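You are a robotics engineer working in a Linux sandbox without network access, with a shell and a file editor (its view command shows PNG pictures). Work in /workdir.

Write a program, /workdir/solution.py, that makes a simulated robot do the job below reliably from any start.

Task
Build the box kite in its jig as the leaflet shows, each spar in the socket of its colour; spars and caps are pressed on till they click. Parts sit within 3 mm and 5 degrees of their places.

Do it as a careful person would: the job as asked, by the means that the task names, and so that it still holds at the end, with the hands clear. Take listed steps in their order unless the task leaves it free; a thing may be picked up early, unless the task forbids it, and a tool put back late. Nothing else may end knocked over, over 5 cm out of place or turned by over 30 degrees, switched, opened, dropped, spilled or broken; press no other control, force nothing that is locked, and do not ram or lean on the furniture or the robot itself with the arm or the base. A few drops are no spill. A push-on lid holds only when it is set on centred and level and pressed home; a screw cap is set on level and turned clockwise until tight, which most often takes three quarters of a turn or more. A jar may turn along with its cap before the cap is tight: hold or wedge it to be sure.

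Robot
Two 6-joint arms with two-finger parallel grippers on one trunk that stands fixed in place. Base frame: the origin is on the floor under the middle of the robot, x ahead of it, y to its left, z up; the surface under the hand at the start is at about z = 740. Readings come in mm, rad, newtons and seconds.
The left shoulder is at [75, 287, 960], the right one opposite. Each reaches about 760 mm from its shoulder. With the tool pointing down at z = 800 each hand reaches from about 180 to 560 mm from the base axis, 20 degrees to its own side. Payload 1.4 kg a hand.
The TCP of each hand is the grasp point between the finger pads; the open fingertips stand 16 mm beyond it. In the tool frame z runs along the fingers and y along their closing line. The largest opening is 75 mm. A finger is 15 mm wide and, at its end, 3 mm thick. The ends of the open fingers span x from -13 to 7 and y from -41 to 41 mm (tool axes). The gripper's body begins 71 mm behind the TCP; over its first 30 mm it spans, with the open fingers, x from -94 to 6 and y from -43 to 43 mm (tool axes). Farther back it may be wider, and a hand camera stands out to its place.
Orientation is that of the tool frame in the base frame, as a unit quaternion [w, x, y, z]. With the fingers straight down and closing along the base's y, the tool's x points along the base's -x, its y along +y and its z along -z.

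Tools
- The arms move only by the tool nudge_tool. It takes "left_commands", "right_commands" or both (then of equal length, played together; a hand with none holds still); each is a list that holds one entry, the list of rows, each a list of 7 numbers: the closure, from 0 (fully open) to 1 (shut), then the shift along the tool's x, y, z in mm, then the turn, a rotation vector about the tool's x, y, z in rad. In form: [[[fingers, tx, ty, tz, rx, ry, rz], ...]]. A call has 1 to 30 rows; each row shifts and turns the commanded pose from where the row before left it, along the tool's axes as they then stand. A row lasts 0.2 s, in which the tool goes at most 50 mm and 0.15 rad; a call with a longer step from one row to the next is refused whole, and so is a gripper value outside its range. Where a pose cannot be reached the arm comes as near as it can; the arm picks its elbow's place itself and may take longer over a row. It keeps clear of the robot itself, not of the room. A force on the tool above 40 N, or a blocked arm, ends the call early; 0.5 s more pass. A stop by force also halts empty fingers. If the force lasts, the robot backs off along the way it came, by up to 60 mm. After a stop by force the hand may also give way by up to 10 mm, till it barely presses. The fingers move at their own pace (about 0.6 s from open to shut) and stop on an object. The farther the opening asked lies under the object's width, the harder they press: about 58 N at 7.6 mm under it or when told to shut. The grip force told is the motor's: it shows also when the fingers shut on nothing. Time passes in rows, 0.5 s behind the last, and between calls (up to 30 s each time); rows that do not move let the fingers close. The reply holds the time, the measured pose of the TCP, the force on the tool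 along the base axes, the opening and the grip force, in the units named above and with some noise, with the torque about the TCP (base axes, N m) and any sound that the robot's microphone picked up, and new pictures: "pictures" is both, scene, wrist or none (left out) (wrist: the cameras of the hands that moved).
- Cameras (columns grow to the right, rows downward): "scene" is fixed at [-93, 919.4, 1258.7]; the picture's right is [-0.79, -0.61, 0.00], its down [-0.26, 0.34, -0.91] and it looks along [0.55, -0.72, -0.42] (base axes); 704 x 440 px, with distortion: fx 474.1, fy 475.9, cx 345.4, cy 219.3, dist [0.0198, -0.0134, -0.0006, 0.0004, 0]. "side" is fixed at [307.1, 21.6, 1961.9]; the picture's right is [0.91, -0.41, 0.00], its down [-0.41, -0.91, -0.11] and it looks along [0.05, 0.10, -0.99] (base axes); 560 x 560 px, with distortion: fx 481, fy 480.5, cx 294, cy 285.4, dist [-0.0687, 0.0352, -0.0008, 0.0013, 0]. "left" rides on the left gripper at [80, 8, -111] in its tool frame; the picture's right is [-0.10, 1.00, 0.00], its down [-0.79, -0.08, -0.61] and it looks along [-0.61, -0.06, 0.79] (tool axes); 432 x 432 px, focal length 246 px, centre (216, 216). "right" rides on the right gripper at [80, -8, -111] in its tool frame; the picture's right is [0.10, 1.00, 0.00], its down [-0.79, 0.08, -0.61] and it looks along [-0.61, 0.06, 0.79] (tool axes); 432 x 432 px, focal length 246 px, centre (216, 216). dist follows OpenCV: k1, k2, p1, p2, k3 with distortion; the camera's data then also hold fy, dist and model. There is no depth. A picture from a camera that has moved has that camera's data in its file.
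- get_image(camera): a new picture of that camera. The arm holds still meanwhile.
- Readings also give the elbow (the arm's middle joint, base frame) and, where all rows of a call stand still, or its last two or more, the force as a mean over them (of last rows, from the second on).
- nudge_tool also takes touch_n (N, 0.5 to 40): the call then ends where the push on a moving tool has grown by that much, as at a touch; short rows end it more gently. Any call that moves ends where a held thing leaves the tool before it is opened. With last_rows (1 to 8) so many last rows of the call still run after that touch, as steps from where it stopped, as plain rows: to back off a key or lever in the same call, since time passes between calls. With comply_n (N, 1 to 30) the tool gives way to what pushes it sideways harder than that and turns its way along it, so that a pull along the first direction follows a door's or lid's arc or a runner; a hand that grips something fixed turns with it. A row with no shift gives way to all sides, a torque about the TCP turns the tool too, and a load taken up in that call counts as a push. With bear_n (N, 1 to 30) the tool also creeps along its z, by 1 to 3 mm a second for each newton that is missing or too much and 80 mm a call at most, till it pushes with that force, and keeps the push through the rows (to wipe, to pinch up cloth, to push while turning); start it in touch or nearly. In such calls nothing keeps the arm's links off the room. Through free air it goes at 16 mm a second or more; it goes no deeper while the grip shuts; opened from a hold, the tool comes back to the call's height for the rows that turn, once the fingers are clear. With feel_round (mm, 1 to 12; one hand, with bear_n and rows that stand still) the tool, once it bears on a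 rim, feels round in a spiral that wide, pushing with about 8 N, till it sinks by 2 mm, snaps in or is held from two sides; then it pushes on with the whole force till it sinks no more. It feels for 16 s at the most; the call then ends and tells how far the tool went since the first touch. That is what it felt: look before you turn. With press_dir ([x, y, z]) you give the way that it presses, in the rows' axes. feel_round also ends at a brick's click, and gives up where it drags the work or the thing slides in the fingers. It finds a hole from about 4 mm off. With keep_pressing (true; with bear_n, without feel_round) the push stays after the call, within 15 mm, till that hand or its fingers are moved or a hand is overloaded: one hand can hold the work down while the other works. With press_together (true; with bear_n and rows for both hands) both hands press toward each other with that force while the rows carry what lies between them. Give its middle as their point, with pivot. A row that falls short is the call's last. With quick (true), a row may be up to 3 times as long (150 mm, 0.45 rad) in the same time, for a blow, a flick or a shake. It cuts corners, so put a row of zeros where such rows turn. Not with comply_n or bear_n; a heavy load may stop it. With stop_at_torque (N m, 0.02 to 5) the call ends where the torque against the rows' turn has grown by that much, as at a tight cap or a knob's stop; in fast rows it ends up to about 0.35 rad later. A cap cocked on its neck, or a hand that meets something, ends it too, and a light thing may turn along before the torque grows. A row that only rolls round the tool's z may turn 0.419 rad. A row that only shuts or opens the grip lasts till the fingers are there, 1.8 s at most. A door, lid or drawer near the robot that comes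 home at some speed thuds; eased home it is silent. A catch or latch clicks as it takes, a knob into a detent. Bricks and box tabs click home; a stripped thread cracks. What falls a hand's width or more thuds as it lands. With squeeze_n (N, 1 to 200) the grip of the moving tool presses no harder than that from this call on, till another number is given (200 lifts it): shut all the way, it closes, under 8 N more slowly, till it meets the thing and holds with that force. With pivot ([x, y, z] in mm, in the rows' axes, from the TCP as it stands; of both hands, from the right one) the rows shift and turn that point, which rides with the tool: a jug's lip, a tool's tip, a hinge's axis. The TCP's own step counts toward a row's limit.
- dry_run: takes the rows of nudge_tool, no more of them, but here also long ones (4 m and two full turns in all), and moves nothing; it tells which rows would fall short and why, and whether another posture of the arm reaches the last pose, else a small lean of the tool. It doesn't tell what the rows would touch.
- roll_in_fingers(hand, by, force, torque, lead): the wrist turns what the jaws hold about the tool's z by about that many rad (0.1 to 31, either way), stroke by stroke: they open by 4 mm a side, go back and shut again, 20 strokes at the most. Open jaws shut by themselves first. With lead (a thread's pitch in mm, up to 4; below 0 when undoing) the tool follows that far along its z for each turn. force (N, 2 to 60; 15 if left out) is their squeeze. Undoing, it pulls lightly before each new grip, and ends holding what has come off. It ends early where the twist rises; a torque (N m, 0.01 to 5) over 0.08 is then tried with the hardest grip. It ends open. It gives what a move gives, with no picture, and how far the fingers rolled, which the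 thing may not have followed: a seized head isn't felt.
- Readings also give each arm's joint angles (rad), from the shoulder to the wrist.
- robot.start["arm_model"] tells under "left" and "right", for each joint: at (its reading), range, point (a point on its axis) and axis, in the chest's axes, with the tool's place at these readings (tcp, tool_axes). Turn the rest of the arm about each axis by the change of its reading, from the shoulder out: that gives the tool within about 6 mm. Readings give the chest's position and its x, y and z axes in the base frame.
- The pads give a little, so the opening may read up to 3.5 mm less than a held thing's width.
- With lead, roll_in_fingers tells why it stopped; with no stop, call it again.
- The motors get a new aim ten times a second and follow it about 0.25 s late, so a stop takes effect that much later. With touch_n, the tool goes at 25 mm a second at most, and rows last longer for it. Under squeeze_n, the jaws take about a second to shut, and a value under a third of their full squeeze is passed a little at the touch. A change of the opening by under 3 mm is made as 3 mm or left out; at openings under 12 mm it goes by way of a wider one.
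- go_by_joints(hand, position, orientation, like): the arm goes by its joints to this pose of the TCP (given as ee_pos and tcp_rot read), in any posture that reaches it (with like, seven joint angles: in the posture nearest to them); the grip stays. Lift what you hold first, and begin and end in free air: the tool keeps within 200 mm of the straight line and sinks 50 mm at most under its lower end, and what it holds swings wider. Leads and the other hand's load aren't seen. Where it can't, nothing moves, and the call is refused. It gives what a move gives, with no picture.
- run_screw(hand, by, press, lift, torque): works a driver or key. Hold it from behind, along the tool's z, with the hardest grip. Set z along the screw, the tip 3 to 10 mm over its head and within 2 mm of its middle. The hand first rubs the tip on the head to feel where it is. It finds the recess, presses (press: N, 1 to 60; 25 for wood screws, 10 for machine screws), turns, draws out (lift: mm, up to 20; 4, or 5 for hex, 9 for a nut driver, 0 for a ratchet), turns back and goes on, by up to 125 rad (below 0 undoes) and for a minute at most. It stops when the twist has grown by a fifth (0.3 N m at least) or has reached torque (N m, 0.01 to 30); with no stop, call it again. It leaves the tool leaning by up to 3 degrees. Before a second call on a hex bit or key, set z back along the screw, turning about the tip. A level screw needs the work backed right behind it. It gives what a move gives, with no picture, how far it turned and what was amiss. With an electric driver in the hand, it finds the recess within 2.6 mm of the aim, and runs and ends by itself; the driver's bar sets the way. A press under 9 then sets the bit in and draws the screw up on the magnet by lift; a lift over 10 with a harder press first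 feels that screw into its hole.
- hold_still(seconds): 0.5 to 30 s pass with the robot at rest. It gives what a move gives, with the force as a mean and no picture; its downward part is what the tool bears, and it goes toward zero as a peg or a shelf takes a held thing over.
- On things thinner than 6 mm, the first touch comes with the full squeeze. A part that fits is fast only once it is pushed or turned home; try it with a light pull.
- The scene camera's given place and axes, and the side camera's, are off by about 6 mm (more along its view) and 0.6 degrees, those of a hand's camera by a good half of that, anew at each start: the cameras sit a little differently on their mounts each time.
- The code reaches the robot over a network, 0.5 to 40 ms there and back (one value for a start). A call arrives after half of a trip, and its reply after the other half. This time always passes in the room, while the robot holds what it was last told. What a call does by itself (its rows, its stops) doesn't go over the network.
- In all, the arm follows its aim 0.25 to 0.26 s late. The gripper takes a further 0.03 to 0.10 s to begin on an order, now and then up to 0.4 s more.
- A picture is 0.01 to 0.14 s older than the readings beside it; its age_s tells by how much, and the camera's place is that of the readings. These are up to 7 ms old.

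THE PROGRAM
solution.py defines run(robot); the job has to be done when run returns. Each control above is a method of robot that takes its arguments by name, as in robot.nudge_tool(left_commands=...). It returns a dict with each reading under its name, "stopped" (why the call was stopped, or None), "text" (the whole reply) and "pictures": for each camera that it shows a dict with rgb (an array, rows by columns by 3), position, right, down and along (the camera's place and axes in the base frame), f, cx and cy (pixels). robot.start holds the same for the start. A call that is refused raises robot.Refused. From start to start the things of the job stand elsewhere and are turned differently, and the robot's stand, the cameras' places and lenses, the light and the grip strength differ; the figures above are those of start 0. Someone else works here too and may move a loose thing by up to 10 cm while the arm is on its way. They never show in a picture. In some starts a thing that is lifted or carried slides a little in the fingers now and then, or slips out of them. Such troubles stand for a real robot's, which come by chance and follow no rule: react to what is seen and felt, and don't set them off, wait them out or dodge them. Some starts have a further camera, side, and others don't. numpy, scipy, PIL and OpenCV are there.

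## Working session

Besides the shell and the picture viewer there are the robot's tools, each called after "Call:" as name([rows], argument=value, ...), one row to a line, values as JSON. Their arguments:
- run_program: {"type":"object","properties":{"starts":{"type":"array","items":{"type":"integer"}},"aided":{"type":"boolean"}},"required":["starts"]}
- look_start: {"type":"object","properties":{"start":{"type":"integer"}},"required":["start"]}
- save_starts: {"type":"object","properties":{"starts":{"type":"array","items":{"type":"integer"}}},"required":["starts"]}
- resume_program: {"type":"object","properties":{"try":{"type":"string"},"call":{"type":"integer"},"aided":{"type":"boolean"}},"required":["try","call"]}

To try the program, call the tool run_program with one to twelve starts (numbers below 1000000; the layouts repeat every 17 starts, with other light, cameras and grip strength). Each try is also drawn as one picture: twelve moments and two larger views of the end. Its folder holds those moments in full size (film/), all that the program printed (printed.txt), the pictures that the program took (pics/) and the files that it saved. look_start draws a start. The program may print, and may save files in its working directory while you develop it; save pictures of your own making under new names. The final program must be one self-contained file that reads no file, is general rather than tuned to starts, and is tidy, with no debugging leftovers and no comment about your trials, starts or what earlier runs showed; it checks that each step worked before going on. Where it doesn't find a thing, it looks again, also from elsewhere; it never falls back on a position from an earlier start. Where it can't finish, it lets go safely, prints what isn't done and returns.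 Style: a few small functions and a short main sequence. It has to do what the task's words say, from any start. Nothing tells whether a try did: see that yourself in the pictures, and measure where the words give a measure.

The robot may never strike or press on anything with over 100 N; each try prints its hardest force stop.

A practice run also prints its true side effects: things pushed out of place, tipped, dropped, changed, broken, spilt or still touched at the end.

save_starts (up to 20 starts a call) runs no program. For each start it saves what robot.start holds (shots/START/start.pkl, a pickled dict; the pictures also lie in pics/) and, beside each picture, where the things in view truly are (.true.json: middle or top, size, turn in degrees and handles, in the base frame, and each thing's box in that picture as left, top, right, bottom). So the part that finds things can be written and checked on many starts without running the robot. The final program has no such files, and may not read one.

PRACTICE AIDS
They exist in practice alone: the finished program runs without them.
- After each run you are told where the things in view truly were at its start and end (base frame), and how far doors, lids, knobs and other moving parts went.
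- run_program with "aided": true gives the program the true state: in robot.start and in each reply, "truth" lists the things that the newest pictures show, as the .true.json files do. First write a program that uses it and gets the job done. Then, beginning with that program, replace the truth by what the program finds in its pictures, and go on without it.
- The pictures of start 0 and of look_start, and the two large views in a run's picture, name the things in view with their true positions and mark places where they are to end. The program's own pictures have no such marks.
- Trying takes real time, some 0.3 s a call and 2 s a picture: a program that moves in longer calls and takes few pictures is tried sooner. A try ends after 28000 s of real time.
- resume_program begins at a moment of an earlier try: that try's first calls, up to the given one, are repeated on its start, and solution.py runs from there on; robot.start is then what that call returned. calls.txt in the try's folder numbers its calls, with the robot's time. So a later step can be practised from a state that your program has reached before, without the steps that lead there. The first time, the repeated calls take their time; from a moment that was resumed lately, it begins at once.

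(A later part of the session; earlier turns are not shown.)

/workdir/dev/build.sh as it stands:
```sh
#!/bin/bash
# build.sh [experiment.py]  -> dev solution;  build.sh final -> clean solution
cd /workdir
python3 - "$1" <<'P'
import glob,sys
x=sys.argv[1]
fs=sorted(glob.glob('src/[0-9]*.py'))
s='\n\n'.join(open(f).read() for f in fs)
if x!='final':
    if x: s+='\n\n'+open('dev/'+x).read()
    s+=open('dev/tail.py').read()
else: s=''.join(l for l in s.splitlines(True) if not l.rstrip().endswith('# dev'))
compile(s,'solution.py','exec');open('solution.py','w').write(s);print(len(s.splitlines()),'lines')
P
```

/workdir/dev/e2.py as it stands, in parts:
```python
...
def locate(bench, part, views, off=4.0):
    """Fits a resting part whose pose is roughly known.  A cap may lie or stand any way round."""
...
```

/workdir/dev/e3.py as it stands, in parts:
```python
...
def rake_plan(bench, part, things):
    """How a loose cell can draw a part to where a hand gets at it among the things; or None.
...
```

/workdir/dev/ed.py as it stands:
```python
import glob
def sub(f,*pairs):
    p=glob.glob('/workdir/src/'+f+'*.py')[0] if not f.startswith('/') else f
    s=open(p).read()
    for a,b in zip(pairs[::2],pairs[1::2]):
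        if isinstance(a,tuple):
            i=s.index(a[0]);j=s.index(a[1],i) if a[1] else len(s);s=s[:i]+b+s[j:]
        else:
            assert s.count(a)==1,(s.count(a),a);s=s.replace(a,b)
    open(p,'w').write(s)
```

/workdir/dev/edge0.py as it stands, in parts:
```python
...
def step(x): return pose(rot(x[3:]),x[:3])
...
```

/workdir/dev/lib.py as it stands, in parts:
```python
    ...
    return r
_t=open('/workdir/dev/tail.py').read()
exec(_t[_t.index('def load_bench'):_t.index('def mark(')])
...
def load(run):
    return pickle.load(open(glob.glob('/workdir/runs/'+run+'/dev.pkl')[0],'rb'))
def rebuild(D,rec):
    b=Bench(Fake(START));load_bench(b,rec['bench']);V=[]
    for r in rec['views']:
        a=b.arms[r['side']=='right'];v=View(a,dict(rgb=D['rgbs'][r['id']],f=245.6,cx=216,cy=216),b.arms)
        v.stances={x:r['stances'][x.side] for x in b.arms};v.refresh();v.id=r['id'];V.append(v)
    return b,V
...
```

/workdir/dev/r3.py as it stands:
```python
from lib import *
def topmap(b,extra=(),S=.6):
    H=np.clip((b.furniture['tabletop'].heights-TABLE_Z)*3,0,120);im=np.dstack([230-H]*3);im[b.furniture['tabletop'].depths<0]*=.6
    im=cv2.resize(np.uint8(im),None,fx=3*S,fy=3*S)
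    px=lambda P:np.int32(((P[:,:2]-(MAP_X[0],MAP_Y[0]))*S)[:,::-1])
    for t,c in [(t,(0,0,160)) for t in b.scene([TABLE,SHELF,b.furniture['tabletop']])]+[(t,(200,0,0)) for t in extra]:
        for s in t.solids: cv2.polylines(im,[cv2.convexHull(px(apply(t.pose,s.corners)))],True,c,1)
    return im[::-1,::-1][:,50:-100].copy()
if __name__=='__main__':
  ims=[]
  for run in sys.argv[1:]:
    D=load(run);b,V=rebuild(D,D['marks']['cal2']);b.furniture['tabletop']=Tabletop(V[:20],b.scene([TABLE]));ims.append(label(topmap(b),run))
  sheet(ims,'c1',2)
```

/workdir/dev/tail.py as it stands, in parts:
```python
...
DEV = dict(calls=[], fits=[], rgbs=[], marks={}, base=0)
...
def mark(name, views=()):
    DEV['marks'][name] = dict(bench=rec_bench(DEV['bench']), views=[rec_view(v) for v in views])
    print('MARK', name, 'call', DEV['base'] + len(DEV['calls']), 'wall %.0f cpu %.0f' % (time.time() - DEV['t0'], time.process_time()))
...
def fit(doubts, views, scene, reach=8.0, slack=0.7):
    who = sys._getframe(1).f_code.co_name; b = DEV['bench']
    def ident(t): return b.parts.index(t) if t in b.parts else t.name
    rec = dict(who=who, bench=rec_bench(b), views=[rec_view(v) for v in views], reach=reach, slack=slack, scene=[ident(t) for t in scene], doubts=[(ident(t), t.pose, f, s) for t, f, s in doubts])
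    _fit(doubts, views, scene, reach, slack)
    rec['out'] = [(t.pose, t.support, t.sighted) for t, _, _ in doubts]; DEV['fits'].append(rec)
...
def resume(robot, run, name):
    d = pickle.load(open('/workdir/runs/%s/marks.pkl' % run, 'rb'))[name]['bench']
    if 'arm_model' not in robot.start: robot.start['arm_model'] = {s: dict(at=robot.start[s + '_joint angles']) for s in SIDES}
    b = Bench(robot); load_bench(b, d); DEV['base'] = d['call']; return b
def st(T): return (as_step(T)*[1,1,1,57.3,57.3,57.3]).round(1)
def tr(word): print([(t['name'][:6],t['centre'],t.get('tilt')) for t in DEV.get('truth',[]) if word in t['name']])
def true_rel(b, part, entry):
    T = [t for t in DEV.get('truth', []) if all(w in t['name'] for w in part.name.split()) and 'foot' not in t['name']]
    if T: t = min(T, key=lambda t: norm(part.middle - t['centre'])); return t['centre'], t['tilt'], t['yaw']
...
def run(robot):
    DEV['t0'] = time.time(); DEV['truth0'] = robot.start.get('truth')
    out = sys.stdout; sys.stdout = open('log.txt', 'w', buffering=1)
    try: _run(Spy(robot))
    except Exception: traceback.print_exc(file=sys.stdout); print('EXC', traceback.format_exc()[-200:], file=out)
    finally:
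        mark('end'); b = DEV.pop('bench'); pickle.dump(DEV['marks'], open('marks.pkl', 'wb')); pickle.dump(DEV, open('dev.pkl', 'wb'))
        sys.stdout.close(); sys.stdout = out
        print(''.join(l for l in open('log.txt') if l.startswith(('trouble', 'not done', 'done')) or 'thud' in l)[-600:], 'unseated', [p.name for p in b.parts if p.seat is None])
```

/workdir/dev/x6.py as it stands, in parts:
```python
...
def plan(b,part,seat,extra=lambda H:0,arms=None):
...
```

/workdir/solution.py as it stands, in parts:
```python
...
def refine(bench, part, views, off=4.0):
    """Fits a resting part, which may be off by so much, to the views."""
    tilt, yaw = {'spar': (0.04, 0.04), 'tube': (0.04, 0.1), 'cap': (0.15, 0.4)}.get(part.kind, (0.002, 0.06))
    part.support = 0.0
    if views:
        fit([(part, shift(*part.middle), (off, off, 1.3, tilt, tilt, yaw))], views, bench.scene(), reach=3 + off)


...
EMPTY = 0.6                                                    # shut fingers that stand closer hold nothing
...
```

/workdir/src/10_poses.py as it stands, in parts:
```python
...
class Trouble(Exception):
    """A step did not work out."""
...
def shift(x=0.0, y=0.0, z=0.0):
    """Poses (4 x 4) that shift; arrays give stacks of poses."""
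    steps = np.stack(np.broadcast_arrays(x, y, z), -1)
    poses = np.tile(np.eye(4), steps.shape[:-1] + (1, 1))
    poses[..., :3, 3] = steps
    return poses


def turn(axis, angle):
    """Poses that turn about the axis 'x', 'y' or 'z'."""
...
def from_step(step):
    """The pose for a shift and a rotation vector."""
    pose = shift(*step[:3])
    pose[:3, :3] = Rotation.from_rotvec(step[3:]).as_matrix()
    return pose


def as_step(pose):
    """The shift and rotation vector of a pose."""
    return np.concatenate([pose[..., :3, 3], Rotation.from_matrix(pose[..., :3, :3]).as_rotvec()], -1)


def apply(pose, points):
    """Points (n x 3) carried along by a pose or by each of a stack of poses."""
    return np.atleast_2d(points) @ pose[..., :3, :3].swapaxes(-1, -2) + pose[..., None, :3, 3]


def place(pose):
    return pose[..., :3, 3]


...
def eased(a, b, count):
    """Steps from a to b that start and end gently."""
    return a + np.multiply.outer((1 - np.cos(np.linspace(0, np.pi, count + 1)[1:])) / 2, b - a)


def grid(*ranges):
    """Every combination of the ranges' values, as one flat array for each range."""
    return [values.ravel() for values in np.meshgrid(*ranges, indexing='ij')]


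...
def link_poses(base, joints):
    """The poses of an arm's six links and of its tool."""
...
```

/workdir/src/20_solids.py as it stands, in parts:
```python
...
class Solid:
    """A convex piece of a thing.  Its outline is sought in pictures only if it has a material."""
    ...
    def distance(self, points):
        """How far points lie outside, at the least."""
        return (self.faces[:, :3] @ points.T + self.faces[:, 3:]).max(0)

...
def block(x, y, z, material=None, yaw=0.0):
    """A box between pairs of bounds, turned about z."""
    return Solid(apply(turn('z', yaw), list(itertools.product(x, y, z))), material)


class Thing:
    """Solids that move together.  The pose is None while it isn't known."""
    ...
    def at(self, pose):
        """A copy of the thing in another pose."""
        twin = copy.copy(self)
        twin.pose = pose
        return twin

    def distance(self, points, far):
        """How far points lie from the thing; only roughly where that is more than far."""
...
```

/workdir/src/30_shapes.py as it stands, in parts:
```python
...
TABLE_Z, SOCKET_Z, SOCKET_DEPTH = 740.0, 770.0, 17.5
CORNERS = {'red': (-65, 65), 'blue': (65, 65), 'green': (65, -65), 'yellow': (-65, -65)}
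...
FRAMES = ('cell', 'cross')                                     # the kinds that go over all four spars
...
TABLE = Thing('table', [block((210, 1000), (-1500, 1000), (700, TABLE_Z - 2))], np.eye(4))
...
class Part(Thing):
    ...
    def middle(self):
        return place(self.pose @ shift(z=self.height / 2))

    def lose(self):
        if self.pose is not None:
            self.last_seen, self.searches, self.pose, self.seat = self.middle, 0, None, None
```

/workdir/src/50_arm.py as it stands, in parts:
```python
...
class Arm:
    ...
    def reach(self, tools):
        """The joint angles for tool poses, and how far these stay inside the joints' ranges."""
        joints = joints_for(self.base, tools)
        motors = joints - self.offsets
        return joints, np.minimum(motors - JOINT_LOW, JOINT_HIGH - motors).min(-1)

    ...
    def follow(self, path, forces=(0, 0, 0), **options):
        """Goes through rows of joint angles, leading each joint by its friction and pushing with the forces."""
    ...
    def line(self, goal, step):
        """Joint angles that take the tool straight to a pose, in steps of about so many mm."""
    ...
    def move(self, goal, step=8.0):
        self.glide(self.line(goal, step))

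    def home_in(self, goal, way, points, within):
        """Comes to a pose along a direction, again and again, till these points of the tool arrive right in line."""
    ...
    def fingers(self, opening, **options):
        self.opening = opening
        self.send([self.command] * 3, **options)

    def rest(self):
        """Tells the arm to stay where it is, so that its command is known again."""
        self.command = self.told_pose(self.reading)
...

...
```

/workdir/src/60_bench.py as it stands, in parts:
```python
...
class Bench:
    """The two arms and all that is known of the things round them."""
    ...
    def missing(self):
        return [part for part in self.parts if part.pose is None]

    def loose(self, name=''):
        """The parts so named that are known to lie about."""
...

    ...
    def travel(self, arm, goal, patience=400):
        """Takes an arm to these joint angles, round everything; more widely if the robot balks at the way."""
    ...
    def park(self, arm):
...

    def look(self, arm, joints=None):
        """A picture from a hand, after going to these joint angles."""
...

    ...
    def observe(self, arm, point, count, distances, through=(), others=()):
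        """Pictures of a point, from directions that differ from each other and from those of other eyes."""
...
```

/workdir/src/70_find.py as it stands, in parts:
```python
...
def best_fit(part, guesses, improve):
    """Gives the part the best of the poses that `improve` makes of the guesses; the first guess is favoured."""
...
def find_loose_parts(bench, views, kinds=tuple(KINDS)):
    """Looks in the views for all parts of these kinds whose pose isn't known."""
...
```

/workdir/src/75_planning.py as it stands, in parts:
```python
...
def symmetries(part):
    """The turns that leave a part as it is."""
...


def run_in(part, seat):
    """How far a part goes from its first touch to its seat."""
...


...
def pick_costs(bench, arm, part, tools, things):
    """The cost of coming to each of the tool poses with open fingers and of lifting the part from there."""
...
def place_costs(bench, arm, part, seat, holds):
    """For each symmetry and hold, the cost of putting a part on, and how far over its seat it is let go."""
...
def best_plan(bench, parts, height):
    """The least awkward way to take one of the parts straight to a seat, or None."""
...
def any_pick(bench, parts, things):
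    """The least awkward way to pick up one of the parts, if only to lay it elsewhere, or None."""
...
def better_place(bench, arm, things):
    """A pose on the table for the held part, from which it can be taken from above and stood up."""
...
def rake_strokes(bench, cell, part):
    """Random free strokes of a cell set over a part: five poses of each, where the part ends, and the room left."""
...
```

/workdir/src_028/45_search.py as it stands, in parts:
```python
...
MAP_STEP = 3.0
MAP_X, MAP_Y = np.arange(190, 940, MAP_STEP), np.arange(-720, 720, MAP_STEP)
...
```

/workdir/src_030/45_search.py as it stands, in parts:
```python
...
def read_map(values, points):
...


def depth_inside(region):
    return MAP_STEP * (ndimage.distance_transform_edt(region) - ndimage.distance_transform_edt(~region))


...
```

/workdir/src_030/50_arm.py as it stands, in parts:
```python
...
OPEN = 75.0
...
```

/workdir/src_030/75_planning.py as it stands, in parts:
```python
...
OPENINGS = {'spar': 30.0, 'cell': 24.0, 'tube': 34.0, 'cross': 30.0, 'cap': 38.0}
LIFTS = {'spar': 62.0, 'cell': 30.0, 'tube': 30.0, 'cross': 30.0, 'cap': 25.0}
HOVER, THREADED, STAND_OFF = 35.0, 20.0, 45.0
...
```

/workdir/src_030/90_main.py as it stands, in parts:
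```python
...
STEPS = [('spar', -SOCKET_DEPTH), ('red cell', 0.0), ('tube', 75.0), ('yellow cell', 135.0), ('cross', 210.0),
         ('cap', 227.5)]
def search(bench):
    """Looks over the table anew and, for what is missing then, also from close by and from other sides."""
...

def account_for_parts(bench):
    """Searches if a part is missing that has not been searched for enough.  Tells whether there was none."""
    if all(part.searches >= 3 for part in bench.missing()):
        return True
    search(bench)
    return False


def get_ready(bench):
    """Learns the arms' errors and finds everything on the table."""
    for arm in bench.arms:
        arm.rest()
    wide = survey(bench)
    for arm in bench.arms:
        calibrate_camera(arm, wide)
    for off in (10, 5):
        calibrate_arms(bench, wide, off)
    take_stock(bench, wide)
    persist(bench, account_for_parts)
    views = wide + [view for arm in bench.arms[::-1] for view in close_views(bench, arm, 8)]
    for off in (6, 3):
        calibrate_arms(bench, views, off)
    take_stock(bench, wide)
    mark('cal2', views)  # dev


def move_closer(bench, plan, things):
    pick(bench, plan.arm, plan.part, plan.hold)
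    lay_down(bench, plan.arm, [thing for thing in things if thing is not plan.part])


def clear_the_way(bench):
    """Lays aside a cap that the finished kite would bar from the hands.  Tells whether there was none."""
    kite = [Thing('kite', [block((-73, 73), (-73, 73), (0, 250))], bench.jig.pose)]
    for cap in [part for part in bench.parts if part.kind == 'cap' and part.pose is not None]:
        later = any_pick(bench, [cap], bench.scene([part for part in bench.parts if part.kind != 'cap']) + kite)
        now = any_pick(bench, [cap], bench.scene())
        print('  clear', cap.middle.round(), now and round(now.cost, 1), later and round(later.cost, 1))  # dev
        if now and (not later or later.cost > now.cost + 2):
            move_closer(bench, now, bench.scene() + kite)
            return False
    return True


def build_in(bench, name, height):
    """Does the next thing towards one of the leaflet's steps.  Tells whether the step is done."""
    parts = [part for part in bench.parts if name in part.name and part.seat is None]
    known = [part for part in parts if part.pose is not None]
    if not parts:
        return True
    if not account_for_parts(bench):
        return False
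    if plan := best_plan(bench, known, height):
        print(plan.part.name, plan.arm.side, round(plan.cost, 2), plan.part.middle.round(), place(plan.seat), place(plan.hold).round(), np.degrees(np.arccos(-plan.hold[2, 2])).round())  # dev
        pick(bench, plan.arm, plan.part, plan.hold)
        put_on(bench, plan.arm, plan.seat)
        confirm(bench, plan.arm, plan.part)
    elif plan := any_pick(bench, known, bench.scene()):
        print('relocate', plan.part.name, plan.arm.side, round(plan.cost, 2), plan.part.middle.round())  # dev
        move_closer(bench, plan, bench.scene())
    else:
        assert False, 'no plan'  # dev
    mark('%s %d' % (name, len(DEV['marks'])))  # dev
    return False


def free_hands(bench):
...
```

View /workdir/pics/c1.png

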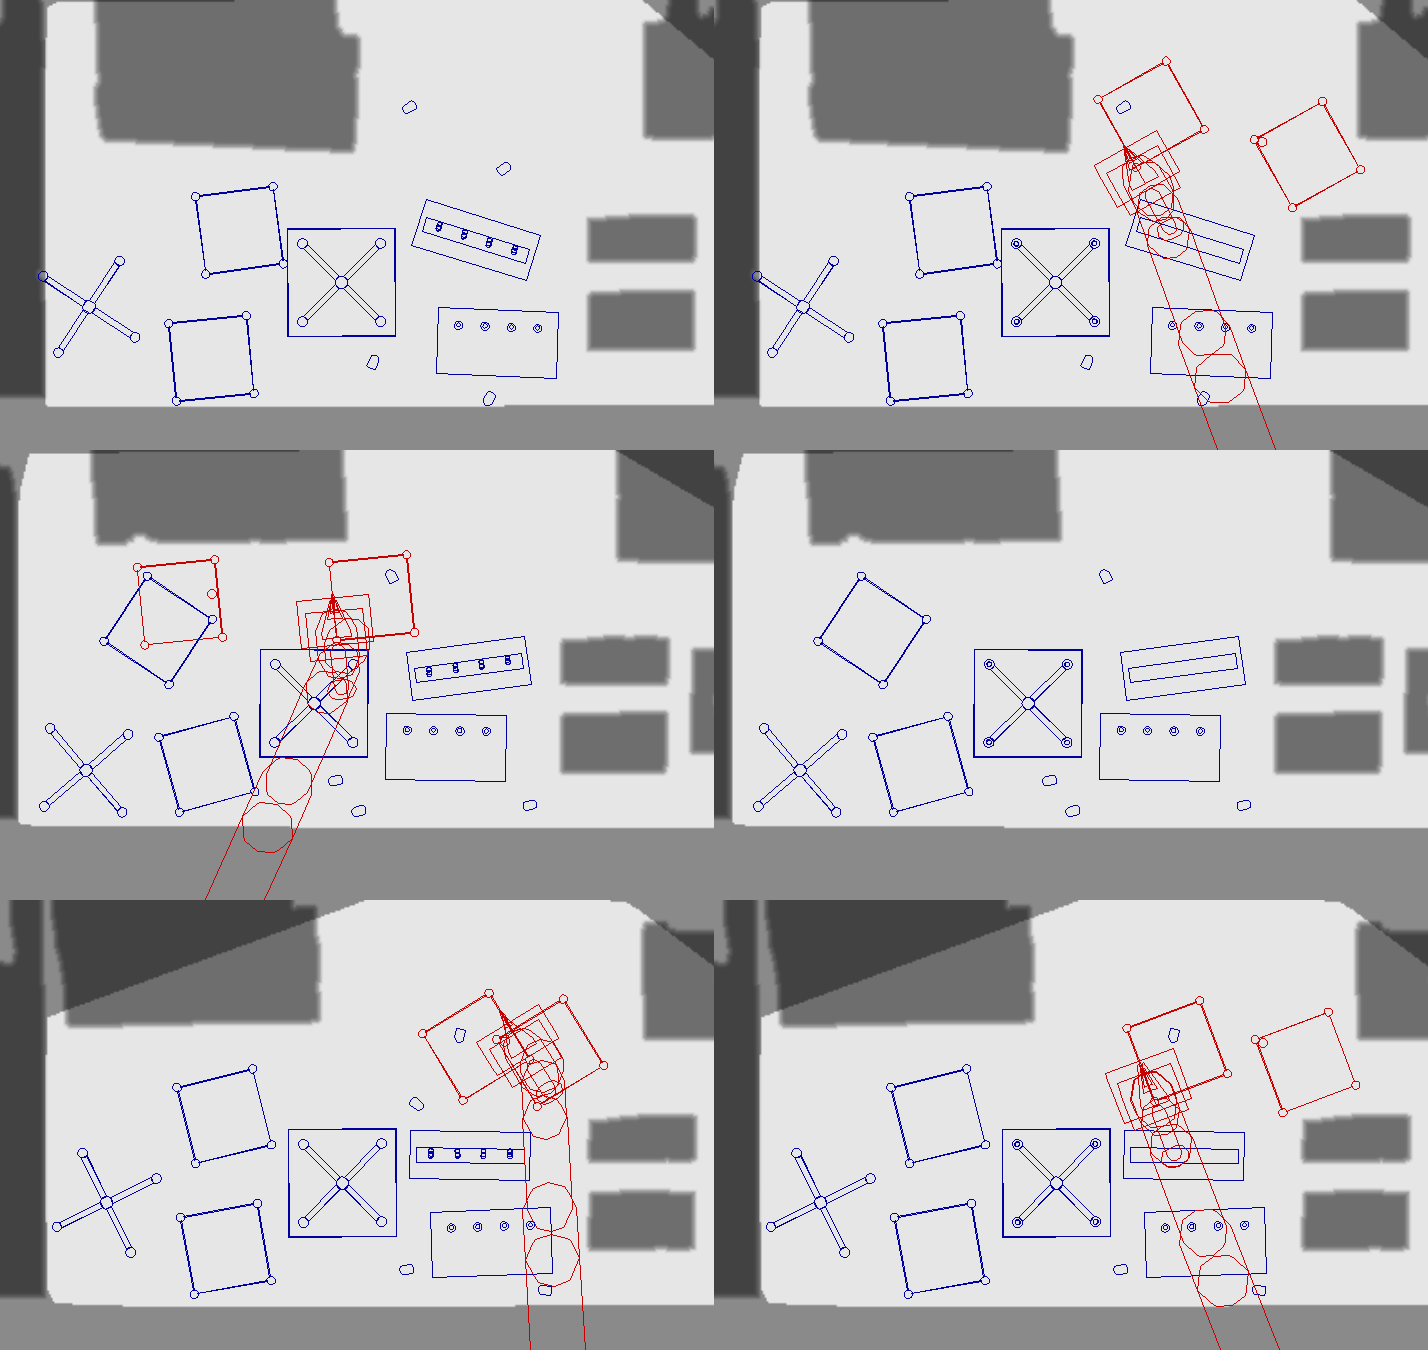

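```bash
cd /workdir/dev; cat > e4.py <<'E'
from ed import sub
sub('75',('def rake_strokes','def rake_plan'),'''def rake_strokes(bench, cell, part):
    """Random free strokes of a cell set over a part: five poses of each, where the part ends, and the room left."""
    def spread():
        return bench.random.uniform(-1, 1, 400000)

    inside, drags = np.c_[spread(), spread()] * (50 - part.height / 2), np.c_[400 * spread(), 200 * spread()**3]
    drags[::2] = drags[::2, ::-1]
    starts = shift(*part.middle[:2], TABLE_Z) @ turn('z', np.pi * spread()) @ shift(*-inside.T)
    ends = place(starts @ shift(*np.clip(inside, drags - 55, drags + 55).T, part.high[0]))
    room = 25.0 * np.any([norm((ends - place(arm.base))[:, :2], axis=1) < 680 for arm in bench.arms], 0)
    ground = np.stack(grid(MAP_X, MAP_Y, TABLE_Z + 3), -1)
    free = np.min([thing.distance(ground, 35) for thing in bench.scene([cell, part, TABLE])], 0).reshape(len(MAP_X), -1)
    rim = np.concatenate(apply(symmetries(cell), [(70, 70, 0)] + [(66, y, 0) for y in range(-44, 45, 22)]))
    for share in np.linspace(1, 0, 15):
        starts, ends, drags, room = (values[room > 7] for values in (starts, ends, drags, room))
        room = np.minimum(room, read_map(free, apply(starts @ shift(*(share * drags).T), rim)).min(1))
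    starts, ends, drags, room = (values[room > 7][:3000] for values in (starts, ends, drags, room))
    return np.array([starts @ shift(*(share * drags).T) for share in np.linspace(0, 1, 5)]), ends, room


''','TIGHT * (cell.distance(ends, 35) < 20)','np.interp(cell.distance(ends, 60), (15, 16, 60), (TIGHT, 3, 0))',
'(worth < TIGHT / 2).sum(), 3000)','(worth < TIGHT / 2).sum(), 400)')
E
python3 e4.py; python3 r2.py 029_start4 029_start7 029_start13
cat > ../src/80_handling.py <<'E'
# ---------------------------------------------------------------- handling a part

HARDEST_PRESS = 27                                             # N
CLICKING = ('spar', 'cap')


def approach(bench, arm, part, hold):
    """Brings the hand before a part and makes sure, from three sides, that it still lies as it did."""
    bench.park(bench.other(arm))
    arm.opening, tool = OPENINGS[part.kind], part.pose @ hold @ shift(z=-STAND_OFF)
    views = bench.observe(arm, place(part.pose @ hold), 2, (190, 400), [part], [place(tool @ arm.mount)])
    views.append(bench.look(arm, arm.reach(tool)[0]))
    p0 = part.pose  # dev
    locate(bench, part, views, 10.0)
    print('  relook', len(views), (place(part.pose @ hold) - place(p0 @ hold)).round(1), st(inv(p0) @ part.pose)[3:], round(part.support, 2), part.sighted, end=' ')  # dev
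    overall, strictness = part.support, 0.85**min(len(part.failed_picks) - 1, 2)
    fit([(part, shift(*part.middle), (0.7, 0.7, 0.7, 0.003, 0.003, 0.003))], views[-1:], bench.scene(), 4, 0.3)
    print((place(part.pose @ hold) - place(p0 @ hold)).round(1), round(part.support, 2), part.sighted)  # dev
    if overall < 0.53 * strictness or part.support < 0.4 * strictness**3:
        part.lose()
        raise Trouble('the %s is not seen in its place' % part.name)
    if (norm(as_step(inv(tool) @ part.pose @ hold)[3:]) > 0.3
            or np.isinf(pick_costs(bench, arm, part, part.pose @ hold[None], bench.scene())[0])):
        raise Trouble('the %s lies otherwise than it seemed' % part.name)


def take_hold(arm, part, hold):
    """Shuts the fingers on the part before them.  Tells whether they hold it as they should."""
    tool = part.pose @ hold
    arm.home_in(tool, tool[:3, 2], (0, 0, 0), 2.2)
    print('  at', st(inv(arm.tool) @ tool), end=' ')  # dev
    if norm(place(arm.tool) - place(tool)) > 6.5:
        return False
    arm.fingers(0)
    print('gap', arm.gap, st(inv(arm.tool) @ tool), end=' ')  # dev
    arm.grip = shift(y=-(inv(arm.tool) @ tool)[1, 3]) @ inv(arm.tool) @ part.pose
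    return max(WIDTHS[part.kind] - 4, EMPTY) < arm.gap < WIDTHS[part.kind] + 1.5 + 14 * abs(hold[2, 1])


def draw_out(arm, part):
    """Lifts the gripped part; upright if it stands, or it would jam in its stand.  Tells whether it came freely."""
    waist, axis = shift(*apply(part.pose, (0, 0, 24))[0]), part.pose[:3, 2]
    righting = from_step([0, 0, 0, *np.cross(axis, (0, 0, 1)) * (axis[2] > 0.97)])
    arm.load, tool = part, waist @ righting @ inv(waist) @ part.pose @ inv(arm.grip)
    for height in np.linspace(0, LIFTS[part.kind], 5):
        arm.move(shift(z=height) @ tool, 4)
        print('%.0f' % (tool[2, 3] + height - arm.tool[2, 3]), end=' ')  # dev
        if arm.tool[2, 3] < tool[2, 3] + height - 14:
            arm.move(tool, 4)
            return False
    print('lifted', arm.gap)  # dev
    return True


def let_go(arm, part, tool):
    """Opens the fingers gently and draws the hand back from this pose."""
    arm.load = None
    for _ in range(2):
        arm.fingers(min(arm.gap + 4, OPENINGS[part.kind]))
    arm.fingers(OPENINGS[part.kind])
    arm.move(tool @ shift(z=-STAND_OFF), 5)


def pick(bench, arm, part, hold):
    """Grips a part and lifts it."""
    part.failed_picks.append(part.pose @ hold)
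    approach(bench, arm, part, hold)
    tool = part.pose @ hold
    if not (take_hold(arm, part, hold) and draw_out(arm, part)):
        part.lose()
        let_go(arm, part, tool)
        raise Trouble('the %s did not come as it should' % part.name)
    part.failed_picks.clear()


def slides_in_hand(arm):
    """The held part's pose as believed, and others into which it may have slid or turned between the pads."""
    part, pads = arm.load, arm.tool @ shift(z=9)
    angles = np.array([0, -1, 1, -2, 2, -3, 3]) * min(25 / max(part.high - part.low), np.pi / 3)
    turned = pads @ turn('y', angles) @ inv(pads) @ arm.tool @ arm.grip
    return [*turned, *shift(z=[-22, -11, 11]) @ turned[0]]


def sight_load(bench, arm, entry):
    """Measures, with both cameras, how the part sits in the hand.  Gives the jig's pose as seen beside it, or None."""
    part, other = arm.load, bench.other(arm)
    views = [bench.look(arm)]
    other.opening = OPEN
    views += bench.observe(other, place(bench.jig.pose @ entry) + (0, 0, 9), 2, (200, 460), [part], [place(views[0].camera)])
    built = [bench.jig] + [each for each in bench.parts if each.seat is not None]
    solids = [Solid(apply(inv(bench.jig.pose) @ each.pose, solid.corners), solid.material)
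              for each in built for solid in each.solids]
    near = Thing('kite', [solid for solid in solids if abs(solid.middle[2] - entry[2, 3]) < 75], bench.jig.pose)
    scene = bench.scene(built) + [near] + [Thing('kite', [solid], near.pose) for solid in solids if solid not in near.solids]
    doubts = [(part, arm.tool, (3, 1.5, 3, 0.015, 0.04 + 2 / part.height * (part.kind not in FRAMES), 0.015)),
              (near, near.pose @ entry, (2, 2, 1, 0.003, 0.003, 0.008))]
    best_fit(part, slides_in_hand(arm), lambda: fit(doubts[:1], views, scene, reach=10, slack=1.0))
    fit(doubts, views, scene, reach=8, slack=1.0)
    print('  sight', len(views), 'grip', st(inv(arm.tool) @ part.pose @ inv(arm.grip)), round(part.support, 2), part.sighted, 'kite', st(inv(bench.jig.pose @ entry) @ near.pose @ entry), round(near.support, 2), near.sighted, 'rel', st(inv(near.pose @ entry) @ part.pose), 'true', true_rel(bench, part, entry))  # dev
    if len(views) < 3 or min(part.support, near.support) < 0.4:
        return None
    arm.grip = inv(arm.tool) @ part.pose
    return near.pose


def push(arm, force):
    """Pushes down, ever harder, till something clicks or the force is reached.  Tells how far it stayed over its aim."""
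    for now in [*range(3, force, 3), force]:
        arm.follow([arm.aim] * 4, np.outer(np.linspace(max(now - 3, 0), now, 5)[1:], (0, 0, -1)))
        off = place(arm.tool) - place(link_poses(arm.base, arm.aim)[-1])
        if arm.clicked or norm(off[:2]) > 12:
            break
    print('  push', now, arm.clicked, off.round(1), arm.reply[arm.side + '_wrist_force'], arm.gap)  # dev
    arm.follow([arm.aim] * (now // 2 + 2), np.outer(eased(now, 0, now // 2 + 2), (0, 0, -1)))
    return off[2]


def enter(arm, tool, depth):
    """Lines the held part up at the tool pose in which it first touches, and lowers it.  Tells whether it went in."""
    ends = [(x, y, 0) for x, y in CORNERS.values()] if arm.load.kind in FRAMES else (0, 0, 0)
    arm.home_in(shift(z=3) @ tool, (0, 0, -1), apply(arm.grip, ends), 1.1)
    arm.follow(arm.line(shift(z=-depth) @ tool, 1.5))
    print('  in', (place(arm.tool) - place(tool)).round(1))  # dev
    return arm.tool[2, 3] - tool[2, 3] < -depth / 2 or push(arm, 4) < depth / 2 - 2


def thread(bench, arm, seat):
    """Starts the held part onto its seat.  Gives the tool's pose in which it is to be let go."""
    part, way = arm.load, run_in(arm.load, seat)
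    for _ in range(6):
        bench.park(bench.other(arm))
        costs, slides = place_costs(bench, arm, part, seat, inv(arm.grip)[None])
        if np.isinf(costs.min()):
            break
        entry = shift(z=way) @ seat @ symmetries(part)[costs.argmin()]
        planned = bench.jig.pose @ entry @ inv(arm.grip)
        bench.travel(arm, arm.reach(shift(z=HOVER) @ planned)[0])
        arm.move(shift(z=20) @ planned, 4)
        jig = sight_load(bench, arm, entry)
        if jig is not None:
            tool = jig @ entry @ inv(arm.grip)
            if norm(as_step(inv(planned) @ tool)[3:]) < 0.15 and enter(arm, tool, min(way, THREADED)):
                bench.park(bench.other(arm))
                return shift(z=slides.ravel()[costs.argmin()] - way) @ tool
        arm.move(shift(z=HOVER + planned[2, 3] - arm.tool[2, 3]) @ arm.tool, 4)
    raise Trouble('the %s does not go on' % part.name)


def put_on(bench, arm, seat):
    """Takes the held part to its seat, presses it home if it is of a kind that clicks, and lets go."""
    part, arm.clicked = arm.load, False
    tool = thread(bench, arm, seat)
    arm.follow(arm.line(tool, 5))
    print('  down', (place(arm.tool) - place(tool)).round(1))  # dev
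    for _ in range(3 * (part.kind in CLICKING)):
        if not arm.clicked:
            push(arm, HARDEST_PRESS)
    part.clicked, part.seat, part.pose = arm.clicked, seat, bench.jig.pose @ seat
    let_go(arm, part, tool)


def confirm(bench, arm, part):
    """Looks whether a part sits in its seat."""
    for eye in (arm, bench.other(arm), arm):
        bench.park(bench.other(eye))
        eye.opening, seen = OPEN, part.at(part.pose)
        views = bench.observe(eye, part.middle, 2, (220, 450), [part] + bench.parts[:4])
        if views:
            fit([(seen, shift(*part.middle), (1.5, 1.5, 3, 0.005, 0.005, 0.01))], views, bench.scene([part]), reach=6)
            print('  confirm', len(views), (seen.middle - part.middle).round(1), round(seen.support, 2), seen.sighted, true_rel(bench, part, 0))  # dev
            if seen.support > 0.4 and norm(seen.middle - part.middle) < 4:
                return
    part.lose()
    raise Trouble('the %s is not seen in its seat' % part.name)


def inspect(bench, arm, part):
    """Looks closely at how a part has come to lie."""
    bench.park(bench.other(arm))
    arm.opening = OPEN
    views = bench.observe(arm, part.middle, 3, (190, 400), [part])
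    locate(bench, part, views)
    if part.support < 0.6:
        part.lose()
        find_loose_parts(bench, views, [part.kind] * bool(views))
    if part.pose is not None: print('  inspect', len(views), round(part.support, 2), part.middle.round(1), np.degrees([np.arccos(part.pose[2, 2]), np.arctan2(part.pose[1, 2], part.pose[0, 2])]).round(), true_rel(bench, part, 0))  # dev


def lower_to(bench, arm, pose):
    """Brings the held part down to a pose on the table.  Gives the tool's pose there."""
    tool = pose @ inv(arm.grip)
    bench.travel(arm, arm.reach(shift(z=LIFTS[arm.load.kind]) @ tool)[0])
    arm.move(tool, 2)
    return tool


def lay_down(bench, arm, pose):
    """Lays the held part on the table."""
    part, tool = arm.load, lower_to(bench, arm, pose)
    part.pose = pose
    let_go(arm, part, tool)
    inspect(bench, arm, part)


def rake(bench, plan, part):
    """Sets a cell over the part, draws it along the table, and puts the cell back."""
    arm, (first, last) = plan.arm, shift(z=-1) @ plan.seat
    pick(bench, arm, plan.part, plan.hold)
    home = shift(z=-LIFTS['cell']) @ arm.tool @ arm.grip
    lower_to(bench, arm, first)
    for pose in (last, shift(z=HOVER) @ last):
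        print('  raking', st(arm.tool @ arm.grip)); bench.look(arm); tr('cell'); tr('end cap')  # dev
        arm.follow(arm.line(pose @ inv(arm.grip), 3))
    part.lose()
    lay_down(bench, arm, home)
E
cat > e5.py <<'E'
from ed import sub
sub('90',('def move_closer',None),'''def move_closer(bench, plan, things):
    print('relocate', plan.part.name, plan.arm.side, round(plan.cost, 2), plan.part.middle.round())  # dev
    pick(bench, plan.arm, plan.part, plan.hold)
    lay_down(bench, plan.arm, better_place(bench, plan.arm, [thing for thing in things if thing is not plan.part]))


def secure(bench, part):
    """Brings a part nearer, if that can be done now and it would be hard to get at once the kite stands."""
    if part not in bench.loose():
        return True
    kite = Thing('kite', [block((-73, 73), (-73, 73), (0, 250))], bench.jig.pose)
    lasting = bench.scene(bench.loose()) + [kite]
    later = any_pick(bench, [part], lasting + [part])
    if not later or (part.kind == 'cap' and later.cost > 2):
        now = any_pick(bench, [part], bench.scene())
        print('  secure', part.name, part.middle.round(), now and round(now.cost, 1), later and round(later.cost, 1))  # dev
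        if now and (not later or now.cost < later.cost + 0.5):
            move_closer(bench, now, bench.scene() + [kite])
        elif not later and part.kind == 'cap' and (plan := rake_plan(bench, part, lasting)):
            print('rake', plan.part.name, plan.arm.side, round(plan.cost, 2))  # dev
            rake(bench, plan, part)
        mark('secure %d' % len(DEV['marks']))  # dev
    return True


def build_in(bench, name, height):
    """Does the next thing towards one of the leaflet's steps.  Tells whether the step is done."""
    if all(part.seat is not None for part in bench.parts if name in part.name):
        return True
    if plan := best_plan(bench, bench.loose(name), height):
        print(plan.part.name, plan.arm.side, round(plan.cost, 2), plan.part.middle.round(), place(plan.seat), place(plan.hold).round(), np.degrees(np.arccos(-plan.hold[2, 2])).round())  # dev
        pick(bench, plan.arm, plan.part, plan.hold)
        put_on(bench, plan.arm, plan.seat)
        confirm(bench, plan.arm, plan.part)
    elif plan := any_pick(bench, bench.loose(name), bench.scene()):
        move_closer(bench, plan, bench.scene())
    else:
        assert not DEV.get('stuck'), 'no plan'; DEV['stuck'] = True  # dev
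        search(bench)
        raise Trouble('no %s is within reach' % name)
    mark('%s %d' % (name, len(DEV['marks'])))  # dev
    return False


def free_hands(bench):
    """Lays down what a hand still holds after some trouble."""
    for arm in bench.arms:
        if arm.load and arm.gap > EMPTY:
            bench.park(bench.other(arm))
            lay_down(bench, arm, better_place(bench, arm, bench.scene([arm.load])))
        elif arm.load:
            arm.load.pose = arm.tool @ arm.grip
            arm.load.lose()
            arm.load = None


def persist(bench, step, *details):
    """Goes on with a step, through troubles, till it is done."""
    for _ in range(20):
        try:
            free_hands(bench)
            account_for_parts(bench)
            if step(bench, *details):
                return
        except Trouble as trouble:
            print('trouble:', trouble)
            DEV['troubles'] = DEV.get('troubles', 0) + 1; assert DEV['troubles'] < 9, 'troubles'  # dev
    raise Trouble('too many tries have failed')


def build(bench):
    for name, height in STEPS:
        for part in sorted(bench.loose(), key=lambda part: part.middle[0]):
            if name not in part.name:
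                persist(bench, secure, part)
        persist(bench, build_in, name, height)


def finish(bench):
    """Empties the hands, draws them back, and says what isn't done."""
    for act, detail in [(free_hands, bench)] + [(bench.park, arm) for arm in bench.arms]:
        with contextlib.suppress(Trouble, bench.robot.Refused):
            act(detail)
    for part in bench.parts:
        if part.seat is None:
            print('not done: a %s is not built in' % part.name)
        elif part.kind in CLICKING and not part.clicked:
            print('not done: a %s was not heard to click' % part.name)


def run(robot):
    bench = Bench(robot)
    try:
        get_ready(bench)
        build(bench)
    except (Trouble, robot.Refused) as trouble:
        print('giving up:', trouble)
    finish(bench)
''',('def account_for_parts','def get_ready'),'''def account_for_parts(bench):
    """Searches till every part is found or has been searched for three times."""
    while any(part.searches < 3 for part in bench.missing()):
        search(bench)


''','persist(bench, account_for_parts)','account_for_parts(bench)')
sub('/workdir/dev/tail.py',"('trouble', 'not done', 'done')) or 'thud' in l)","('trouble', 'giving')) or 'heard to' in l or 'left the tool' in l)")
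E
python3 e5.py; ./build.sh ""
cat > s1.py <<'E'
# replay sight_load fits with the multi-start
from lib import *
for run in sys.argv[1:]:
    D=load(run)
    for f in D['fits']:
        if f['who']!='sight_load': continue
        b,V=rebuild(D,f);arm=next(a for a in b.arms if a.load);part=arm.load;b.scene()
        sc=b.scene();dd=[(part, arm.tool, (3, 1.5, 3, 0.015, 0.04 + 2 / part.height * (part.kind not in FRAMES), 0.015))]
        S=[];t=time.time()
        def imp(): fit(dd,V,sc,reach=10,slack=1.0);S.append((part.support,part.sighted,norm(place(part.pose)-place(f['out'][0][0]))))
        best_fit(part,slides_in_hand(arm),imp);S=np.array(S);far=S[:,2]>3
        print(run,f['bench']['call'],part.name,'old %.2f new %.2f'%(f['out'][0][1],part.support),'d %.1f'%norm(place(part.pose)-place(f['out'][0][0])),'rival %.2f'%(S[far,0].max() if far.any() else 0),'t %.1f'%(time.time()-t))
E
(python3 s1.py 029_start11 029_start9 029_start20 > /tmp/a.txt & python3 s1.py 029_start12 029_start4 029_start14 > /tmp/b.txt; wait); cat /tmp/a.txt /tmp/b.txt | awk '{n=NF; if ($(n-4)>1.0 || $(n-2)>$(n-6)-0.15 || $3=="cap") print}'; cat /tmp/a.txt /tmp/b.txt | wc -l
```

```text
  rake red cell 108 35
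  rake yellow cell 97 34
029_start4 0 none 2.1
  rake red cell 1649 227
  rake yellow cell 1698 269
029_start4 1 1.0 right red cell [-65. -40.  70.] 50.0 [ 705. -275.  749.] [858, 654] [0.39 1.27 0.72 0.29 0.04 0.02] 2.6
  rake red cell 314 0
  rake yellow cell 475 108
029_start7 0 -0.7 left yellow cell [65.  5. 70.] 50.0 [710. 240. 749.] [643, 858] [-0.4   1.22  0.8   0.32  0.35  0.32] 2.0
  rake red cell 314 0
  rake yellow cell 475 108
029_start7 1 none 2.6
  rake red cell 3000 400
  rake yellow cell 3000 400
029_start13 0 -2.3 right red cell [ 15. -65.  69.] 60.0 [ 698. -206.  748.] [805, 627] [ 0.05  1.17  1.01 -0.02  0.46  0.29] 14.3
  rake red cell 3000 400
  rake yellow cell 3000 400
029_start13 1 -3.1 right red cell [-65. -24.  71.] 40.0 [ 728. -267.  748.] [867, 650] [ 0.44  1.13  0.87  0.48 -0.21 -0.26] 16.8
945.844
1716 lines
029_start11 148 blue spar old 0.68 new 0.85 d 0.5 rival 0.74 t 0.7
029_start11 188 green spar old 0.91 new 0.93 d 0.7 rival 0.81 t 0.7
029_start11 233 red spar old 0.73 new 0.84 d 0.4 rival 0.72 t 0.7
029_start11 274 yellow spar old 0.92 new 0.95 d 1.4 rival 0.86 t 0.7
029_start11 396 tube old 0.82 new 0.91 d 1.5 rival 0.66 t 0.5
029_start11 434 tube old 0.69 new 0.83 d 1.4 rival 0.67 t 0.4
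029_start11 512 yellow cell old 0.54 new 0.60 d 1.4 rival 0.31 t 1.5
029_start11 629 cap old 0.82 new 0.81 d 0.7 rival 0.65 t 0.6
029_start11 664 cap old 0.81 new 0.77 d 1.1 rival 0.70 t 0.4
029_start11 698 cap old 0.57 new 0.85 d 18.9 rival 0.85 t 0.4
029_start11 710 cap old 0.57 new 0.83 d 19.1 rival 0.83 t 0.5
029_start11 722 cap old 0.57 new 0.84 d 18.2 rival 0.84 t 0.5
029_start11 734 cap old 0.53 new 0.82 d 18.3 rival 0.82 t 0.5
029_start11 772 cap old 0.58 new 0.74 d 21.6 rival 0.74 t 0.5
029_start11 786 cap old 0.60 new 0.81 d 4.5 rival 0.81 t 0.6
029_start11 841 cap old 0.74 new 0.73 d 0.4 rival 0.67 t 0.5
029_start9 227 yellow spar old 0.83 new 0.87 d 2.1 rival 0.79 t 0.6
029_start9 265 red cell old 0.69 new 0.69 d 0.5 rival 0.58 t 0.8
029_start9 457 tube old 0.85 new 0.87 d 1.1 rival 0.64 t 0.3
029_start9 633 cap old 0.73 new 0.70 d 0.8 rival 0.67 t 0.3
029_start9 691 cap old 0.70 new 0.73 d 0.3 rival 0.62 t 0.2
029_start9 757 cap old 0.73 new 0.74 d 0.3 rival 0.76 t 0.3
029_start9 870 cap old 0.47 new 0.43 d 2.0 rival 0.44 t 0.3
029_start9 887 cap old 0.31 new 0.50 d 16.6 rival 0.50 t 0.3
029_start9 895 cap old 0.22 new 0.46 d 14.9 rival 0.46 t 0.3
029_start9 902 cap old 0.32 new 0.62 d 14.9 rival 0.62 t 0.3
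029_start20 146 green spar old 0.93 new 0.93 d 1.2 rival 0.88 t 0.5
029_start20 189 red spar old 0.74 new 0.87 d 2.6 rival 0.80 t 0.5
029_start20 224 yellow spar old 0.72 new 0.73 d 0.7 rival 0.72 t 0.4
029_start20 242 yellow spar old 0.73 new 0.73 d 0.7 rival 0.70 t 0.5
029_start20 262 yellow spar old 0.69 new 0.69 d 0.8 rival 0.65 t 0.5
029_start20 285 yellow spar old 0.48 new 0.73 d 6.6 rival 0.73 t 0.5
029_start12 111 blue spar old 0.81 new 0.85 d 1.1 rival 0.75 t 0.7
029_start12 148 green spar old 0.93 new 0.94 d 1.1 rival 0.81 t 0.7
029_start12 187 red spar old 0.64 new 0.73 d 1.3 rival 0.62 t 0.8
029_start12 223 yellow spar old 0.85 new 0.87 d 2.2 rival 0.87 t 0.7
029_start12 274 red cell old 0.64 new 0.68 d 1.0 rival 0.59 t 1.5
029_start12 421 tube old 0.67 new 0.82 d 1.1 rival 0.62 t 0.6
029_start12 455 tube old 0.74 new 0.80 d 1.3 rival 0.58 t 0.5
029_start12 493 yellow cell old 0.71 new 0.72 d 0.4 rival 0.61 t 1.6
029_start12 561 cap old 0.88 new 0.89 d 0.5 rival 0.76 t 0.5
029_start12 605 cap old 0.71 new 0.80 d 1.2 rival 0.71 t 0.4
029_start12 642 cap old 0.80 new 0.85 d 0.3 rival 0.79 t 0.5
029_start12 679 cap old 0.72 new 0.74 d 0.5 rival 0.68 t 0.5
029_start4 113 green spar old 0.93 new 0.95 d 0.9 rival 0.81 t 0.9
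029_start4 147 blue spar old 0.84 new 0.89 d 0.9 rival 0.79 t 0.9
029_start4 234 red spar old 0.61 new 0.73 d 1.7 rival 0.65 t 0.8
029_start4 278 red cell old 0.68 new 0.71 d 0.5 rival 0.60 t 2.0
029_start4 320 tube old 0.85 new 0.87 d 1.1 rival 0.63 t 0.5
029_start4 433 tube old 0.70 new 0.81 d 1.1 rival 0.59 t 0.3
029_start4 468 yellow cell old 0.65 new 0.65 d 0.3 rival 0.52 t 0.9
029_start4 559 cap old 0.76 new 0.76 d 0.4 rival 0.72 t 0.3
029_start4 613 cap old 0.71 new 0.80 d 0.9 rival 0.71 t 0.3
029_start4 688 cap old 0.81 new 0.80 d 0.5 rival 0.67 t 0.3
029_start14 109 blue spar old 0.85 new 0.90 d 2.0 rival 0.80 t 0.5
029_start14 145 green spar old 0.94 new 0.95 d 1.8 rival 0.81 t 0.5
029_start14 183 red spar old 0.23 new 0.32 d 46.4 rival 0.32 t 0.5
029_start14 191 red spar old 0.24 new 0.32 d 41.0 rival 0.32 t 0.5
029_start14 197 red spar old 0.23 new 0.29 d 43.0 rival 0.29 t 0.5
029_start14 203 red spar old 0.35 new 0.47 d 37.4 rival 0.47 t 0.5
80
```

```bash
cd /workdir/dev; python3 - <<'E'
from ed import sub
sub('70','def best_fit(part, guesses, improve):','def best_fit(part, guesses, improve, favour):','0.03 * (not tries)','favour * (not tries)','refine(bench, part, views, 3.0))','refine(bench, part, views, 3.0), 0.02)')
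sub('80','def sight_load(bench, arm, entry):','def sight_load(bench, arm, entry, trust):','reach=10, slack=1.0))','reach=10, slack=1.0), trust)',
 '''    for _ in range(6):
        bench.park(bench.other(arm))''','''    for attempt in range(6):
        bench.park(bench.other(arm))''','sight_load(bench, arm, entry)\n','sight_load(bench, arm, entry, 0.1 / (1 + attempt))\n')
sub('75','400000','250000')
E
./build.sh ""; python3 -m pyflakes ../solution.py 2>&1 | head
```

```text
1716 lines
python3.13: No module named pyflakes
```

Call:
resume_program(try="029_start7", call=0, aided=true)

```text
refused: call: 1 to 693 in that try
```

```bash
cd /workdir/dev; grep 'MARK cal2' ../runs/029_start7/log.txt; cat > x11.py <<'E'
def run(robot):
    bench=resume(robot,'029_start7','cal2')
    for a in bench.arms: a.rest()
    for part in sorted(bench.loose(), key=lambda part: part.middle[0]):
        if 'spar' not in part.name: persist(bench, secure, part)
    account_for_parts(bench)
    build_in(bench,*STEPS[0])
    finish(bench)
E
./build.sh x11.py
```

```text
MARK cal2 call 85 wall 372 cpu 50
1726 lines
```

Call:
resume_program(try="029_start7", call=85, aided=true)

```text
start 7: the program ran to its end; ended at 470 s after 84 calls; force stops 0; side effects: none; picture: runs/031_start7/film.png
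truly, at the start (base frame, mm): spacer tube middle [476.0, -40.0, 778.0], turned -91.0 degrees; spacer tube middle [475.0, -84.0, 778.0], turned -91.0 degrees; spacer tube middle [475.0, -128.0, 778.0], turned -91.0 degrees; spacer tube middle [474.0, -172.0, 778.0], turned -91.0 degrees; red sail cell middle [417.0, 293.0, 777.0], turned -74.0 degrees; yellow sail cell middle [640.0, 375.0, 777.0], turned -33.0 degrees; head cross middle [406.0, 495.0, 748.0], turned -94.0 degrees; red long spar middle [578.0, -120.0, 876.0], turned -82.0 degrees; end cap middle [340.0, 41.0, 749.0], turned 108.0 degrees; yellow long spar middle [591.0, -207.0, 876.0], turned -82.0 degrees; end cap middle [732.0, -13.0, 748.0], turned -148.0 degrees; green long spar middle [572.0, -76.0, 876.0], turned -82.0 degrees; end cap middle [391.0, 80.0, 749.0], turned 104.0 degrees; blue long spar middle [585.0, -164.0, 876.0], turned -82.0 degrees; end cap middle [351.0, -247.0, 749.0], turned -73.0 degrees; red rung middle [426.0, -448.0, 782.0], turned -90.0 degrees
truly, at the end (base frame, mm): spacer tube middle [476.0, -40.0, 778.0], turned -91.0 degrees; spacer tube middle [475.0, -84.0, 778.0], turned -91.0 degrees; spacer tube middle [475.0, -128.0, 778.0], turned -91.0 degrees; spacer tube middle [474.0, -172.0, 778.0], turned -91.0 degrees; red sail cell middle [417.0, 293.0, 777.0], turned -74.0 degrees; yellow sail cell middle [639.0, 376.0, 778.0], turned -33.0 degrees; head cross middle [406.0, 495.0, 748.0], turned -94.0 degrees; red long spar middle [578.0, -120.0, 876.0], turned -82.0 degrees; end cap middle [340.0, 41.0, 749.0], turned 108.0 degrees; yellow long spar middle [591.0, -207.0, 876.0], turned -82.0 degrees; end cap middle [718.0, 270.0, 748.0], turned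 -89.0 degrees; green long spar middle [572.0, -76.0, 876.0], turned -82.0 degrees; end cap middle [391.0, 80.0, 749.0], turned 104.0 degrees; blue long spar middle [585.0, -164.0, 876.0], turned -82.0 degrees; end cap middle [351.0, -247.0, 749.0], turned -73.0 degrees; parts board middle [447.0, -106.0, 752.0], turned -91.0 degrees
    raise RuntimeError('input and output rank must be > 0')
RuntimeError: input and output rank must be > 0

 unseated ['red spar', 'blue spar', 'green spar', 'yellow spar', 'red cell', 'yellow cell', 'cross', 'tube', 'tube', 'tube', 'tube', 'cap', 'cap', 'cap', 'cap']
```

```bash
cd /workdir; cut -c1-220 runs/031_start7/log.txt | grep -v '~~' | head -50
```

```text
  secure cap [730. -15. 749.] None None
  rake red cell 235 0
  rake yellow cell 340 72
rake yellow cell left -1.08
  relook 3 [-1.   0.6  0. ] [-0.2  0.  -0. ] 0.73 851 [-0.8  0.5  0.1] 0.71 327
2.6 1.0   at [ 0.4 -0.9  0.1  0.2  0.  -0.1] gap 1.2 [ 1.3 -1.3 -0.4  0.3  0.1 -0.2] -0 4 5 6 -1 lifted 1.2
  raking [695.8 -14.6 740.8   0.3   0.1  90.9]
[('red sa', [417.0, 293.0, 777.0], 0), ('yellow', [699.0, -11.0, 778.0], 1)]
[('end ca', [340.0, 41.0, 749.0], 123), ('end ca', [732.0, -13.0, 748.0], 87), ('end ca', [391.0, 80.0, 749.0], 123), ('end ca', [351.0, -247.0, 749.0], 123)]
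  raking [693.3 322.7 740.5  -0.4   0.1  90.7]
[('red sa', [417.0, 293.0, 777.0], 0), ('yellow', [695.0, 325.0, 778.0], 0)]
[('end ca', [340.0, 41.0, 749.0], 123), ('end ca', [720.0, 270.0, 748.0], 88), ('end ca', [391.0, 80.0, 749.0], 123), ('end ca', [351.0, -247.0, 749.0], 123)]
  inspect 3 0.77 [638.1 373.4 777.9] [  0. -22.] ([639.0, 376.0, 778.0], 0, -33.0)
MARK secure 0 call 127 wall 85 cpu 6
Traceback (most recent call last):
  File "solution.py", line 1721, in run
    try: _run(Spy(robot))
  File "solution.py", line 1658, in run
    account_for_parts(bench)
  File "solution.py", line 1532, in account_for_parts
    search(bench)
  File "solution.py", line 1516, in search
    take_stock(bench, views)
  File "solution.py", line 1088, in take_stock
    find_loose_parts(bench, views)
  File "solution.py", line 1073, in find_loose_parts
    find(bench, [part for part in bench.parts if part.name == name and part.seat is None], evidence)
  File "solution.py", line 1044, in find
    guesses = [pose for pose in guesses if not tabletop or tabletop.inland(place(pose)) > -scout.height / 2 - 15]
  File "solution.py", line 569, in inland
    return read_map(self.depths, points)
  File "solution.py", line 497, in read_map
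    return ndimage.map_coordinates(values, (points[..., :2] - (MAP_X[0], MAP_Y[0])).T / MAP_STEP, order=0, mode='nearest').T
RuntimeError: input and output rank must be > 0
MARK end call 169 wall 135 cpu 13
```

```bash
cd /workdir/dev; python3 - <<'E'
from ed import sub
sub('45',("    return ndimage.map_coordinates","\n\ndef depth_inside"),'''    cells = np.clip(np.rint((points[..., :2] - (MAP_X[0], MAP_Y[0])) / MAP_STEP).astype(int), 0, np.array(values.shape) - 1)
    return values[cells[..., 0], cells[..., 1]]
''')
E
cat > x11.py <<'E'
def run(robot):
    bench=resume(robot,'031_start7','secure 0')
    for a in bench.arms: a.rest()
    account_for_parts(bench)
    build_in(bench,*STEPS[0])
    move_closer(bench,any_pick(bench,bench.loose('cap'),bench.scene()),bench.scene())
    finish(bench)
E
./build.sh x11.py
```

```text
1726 lines
```

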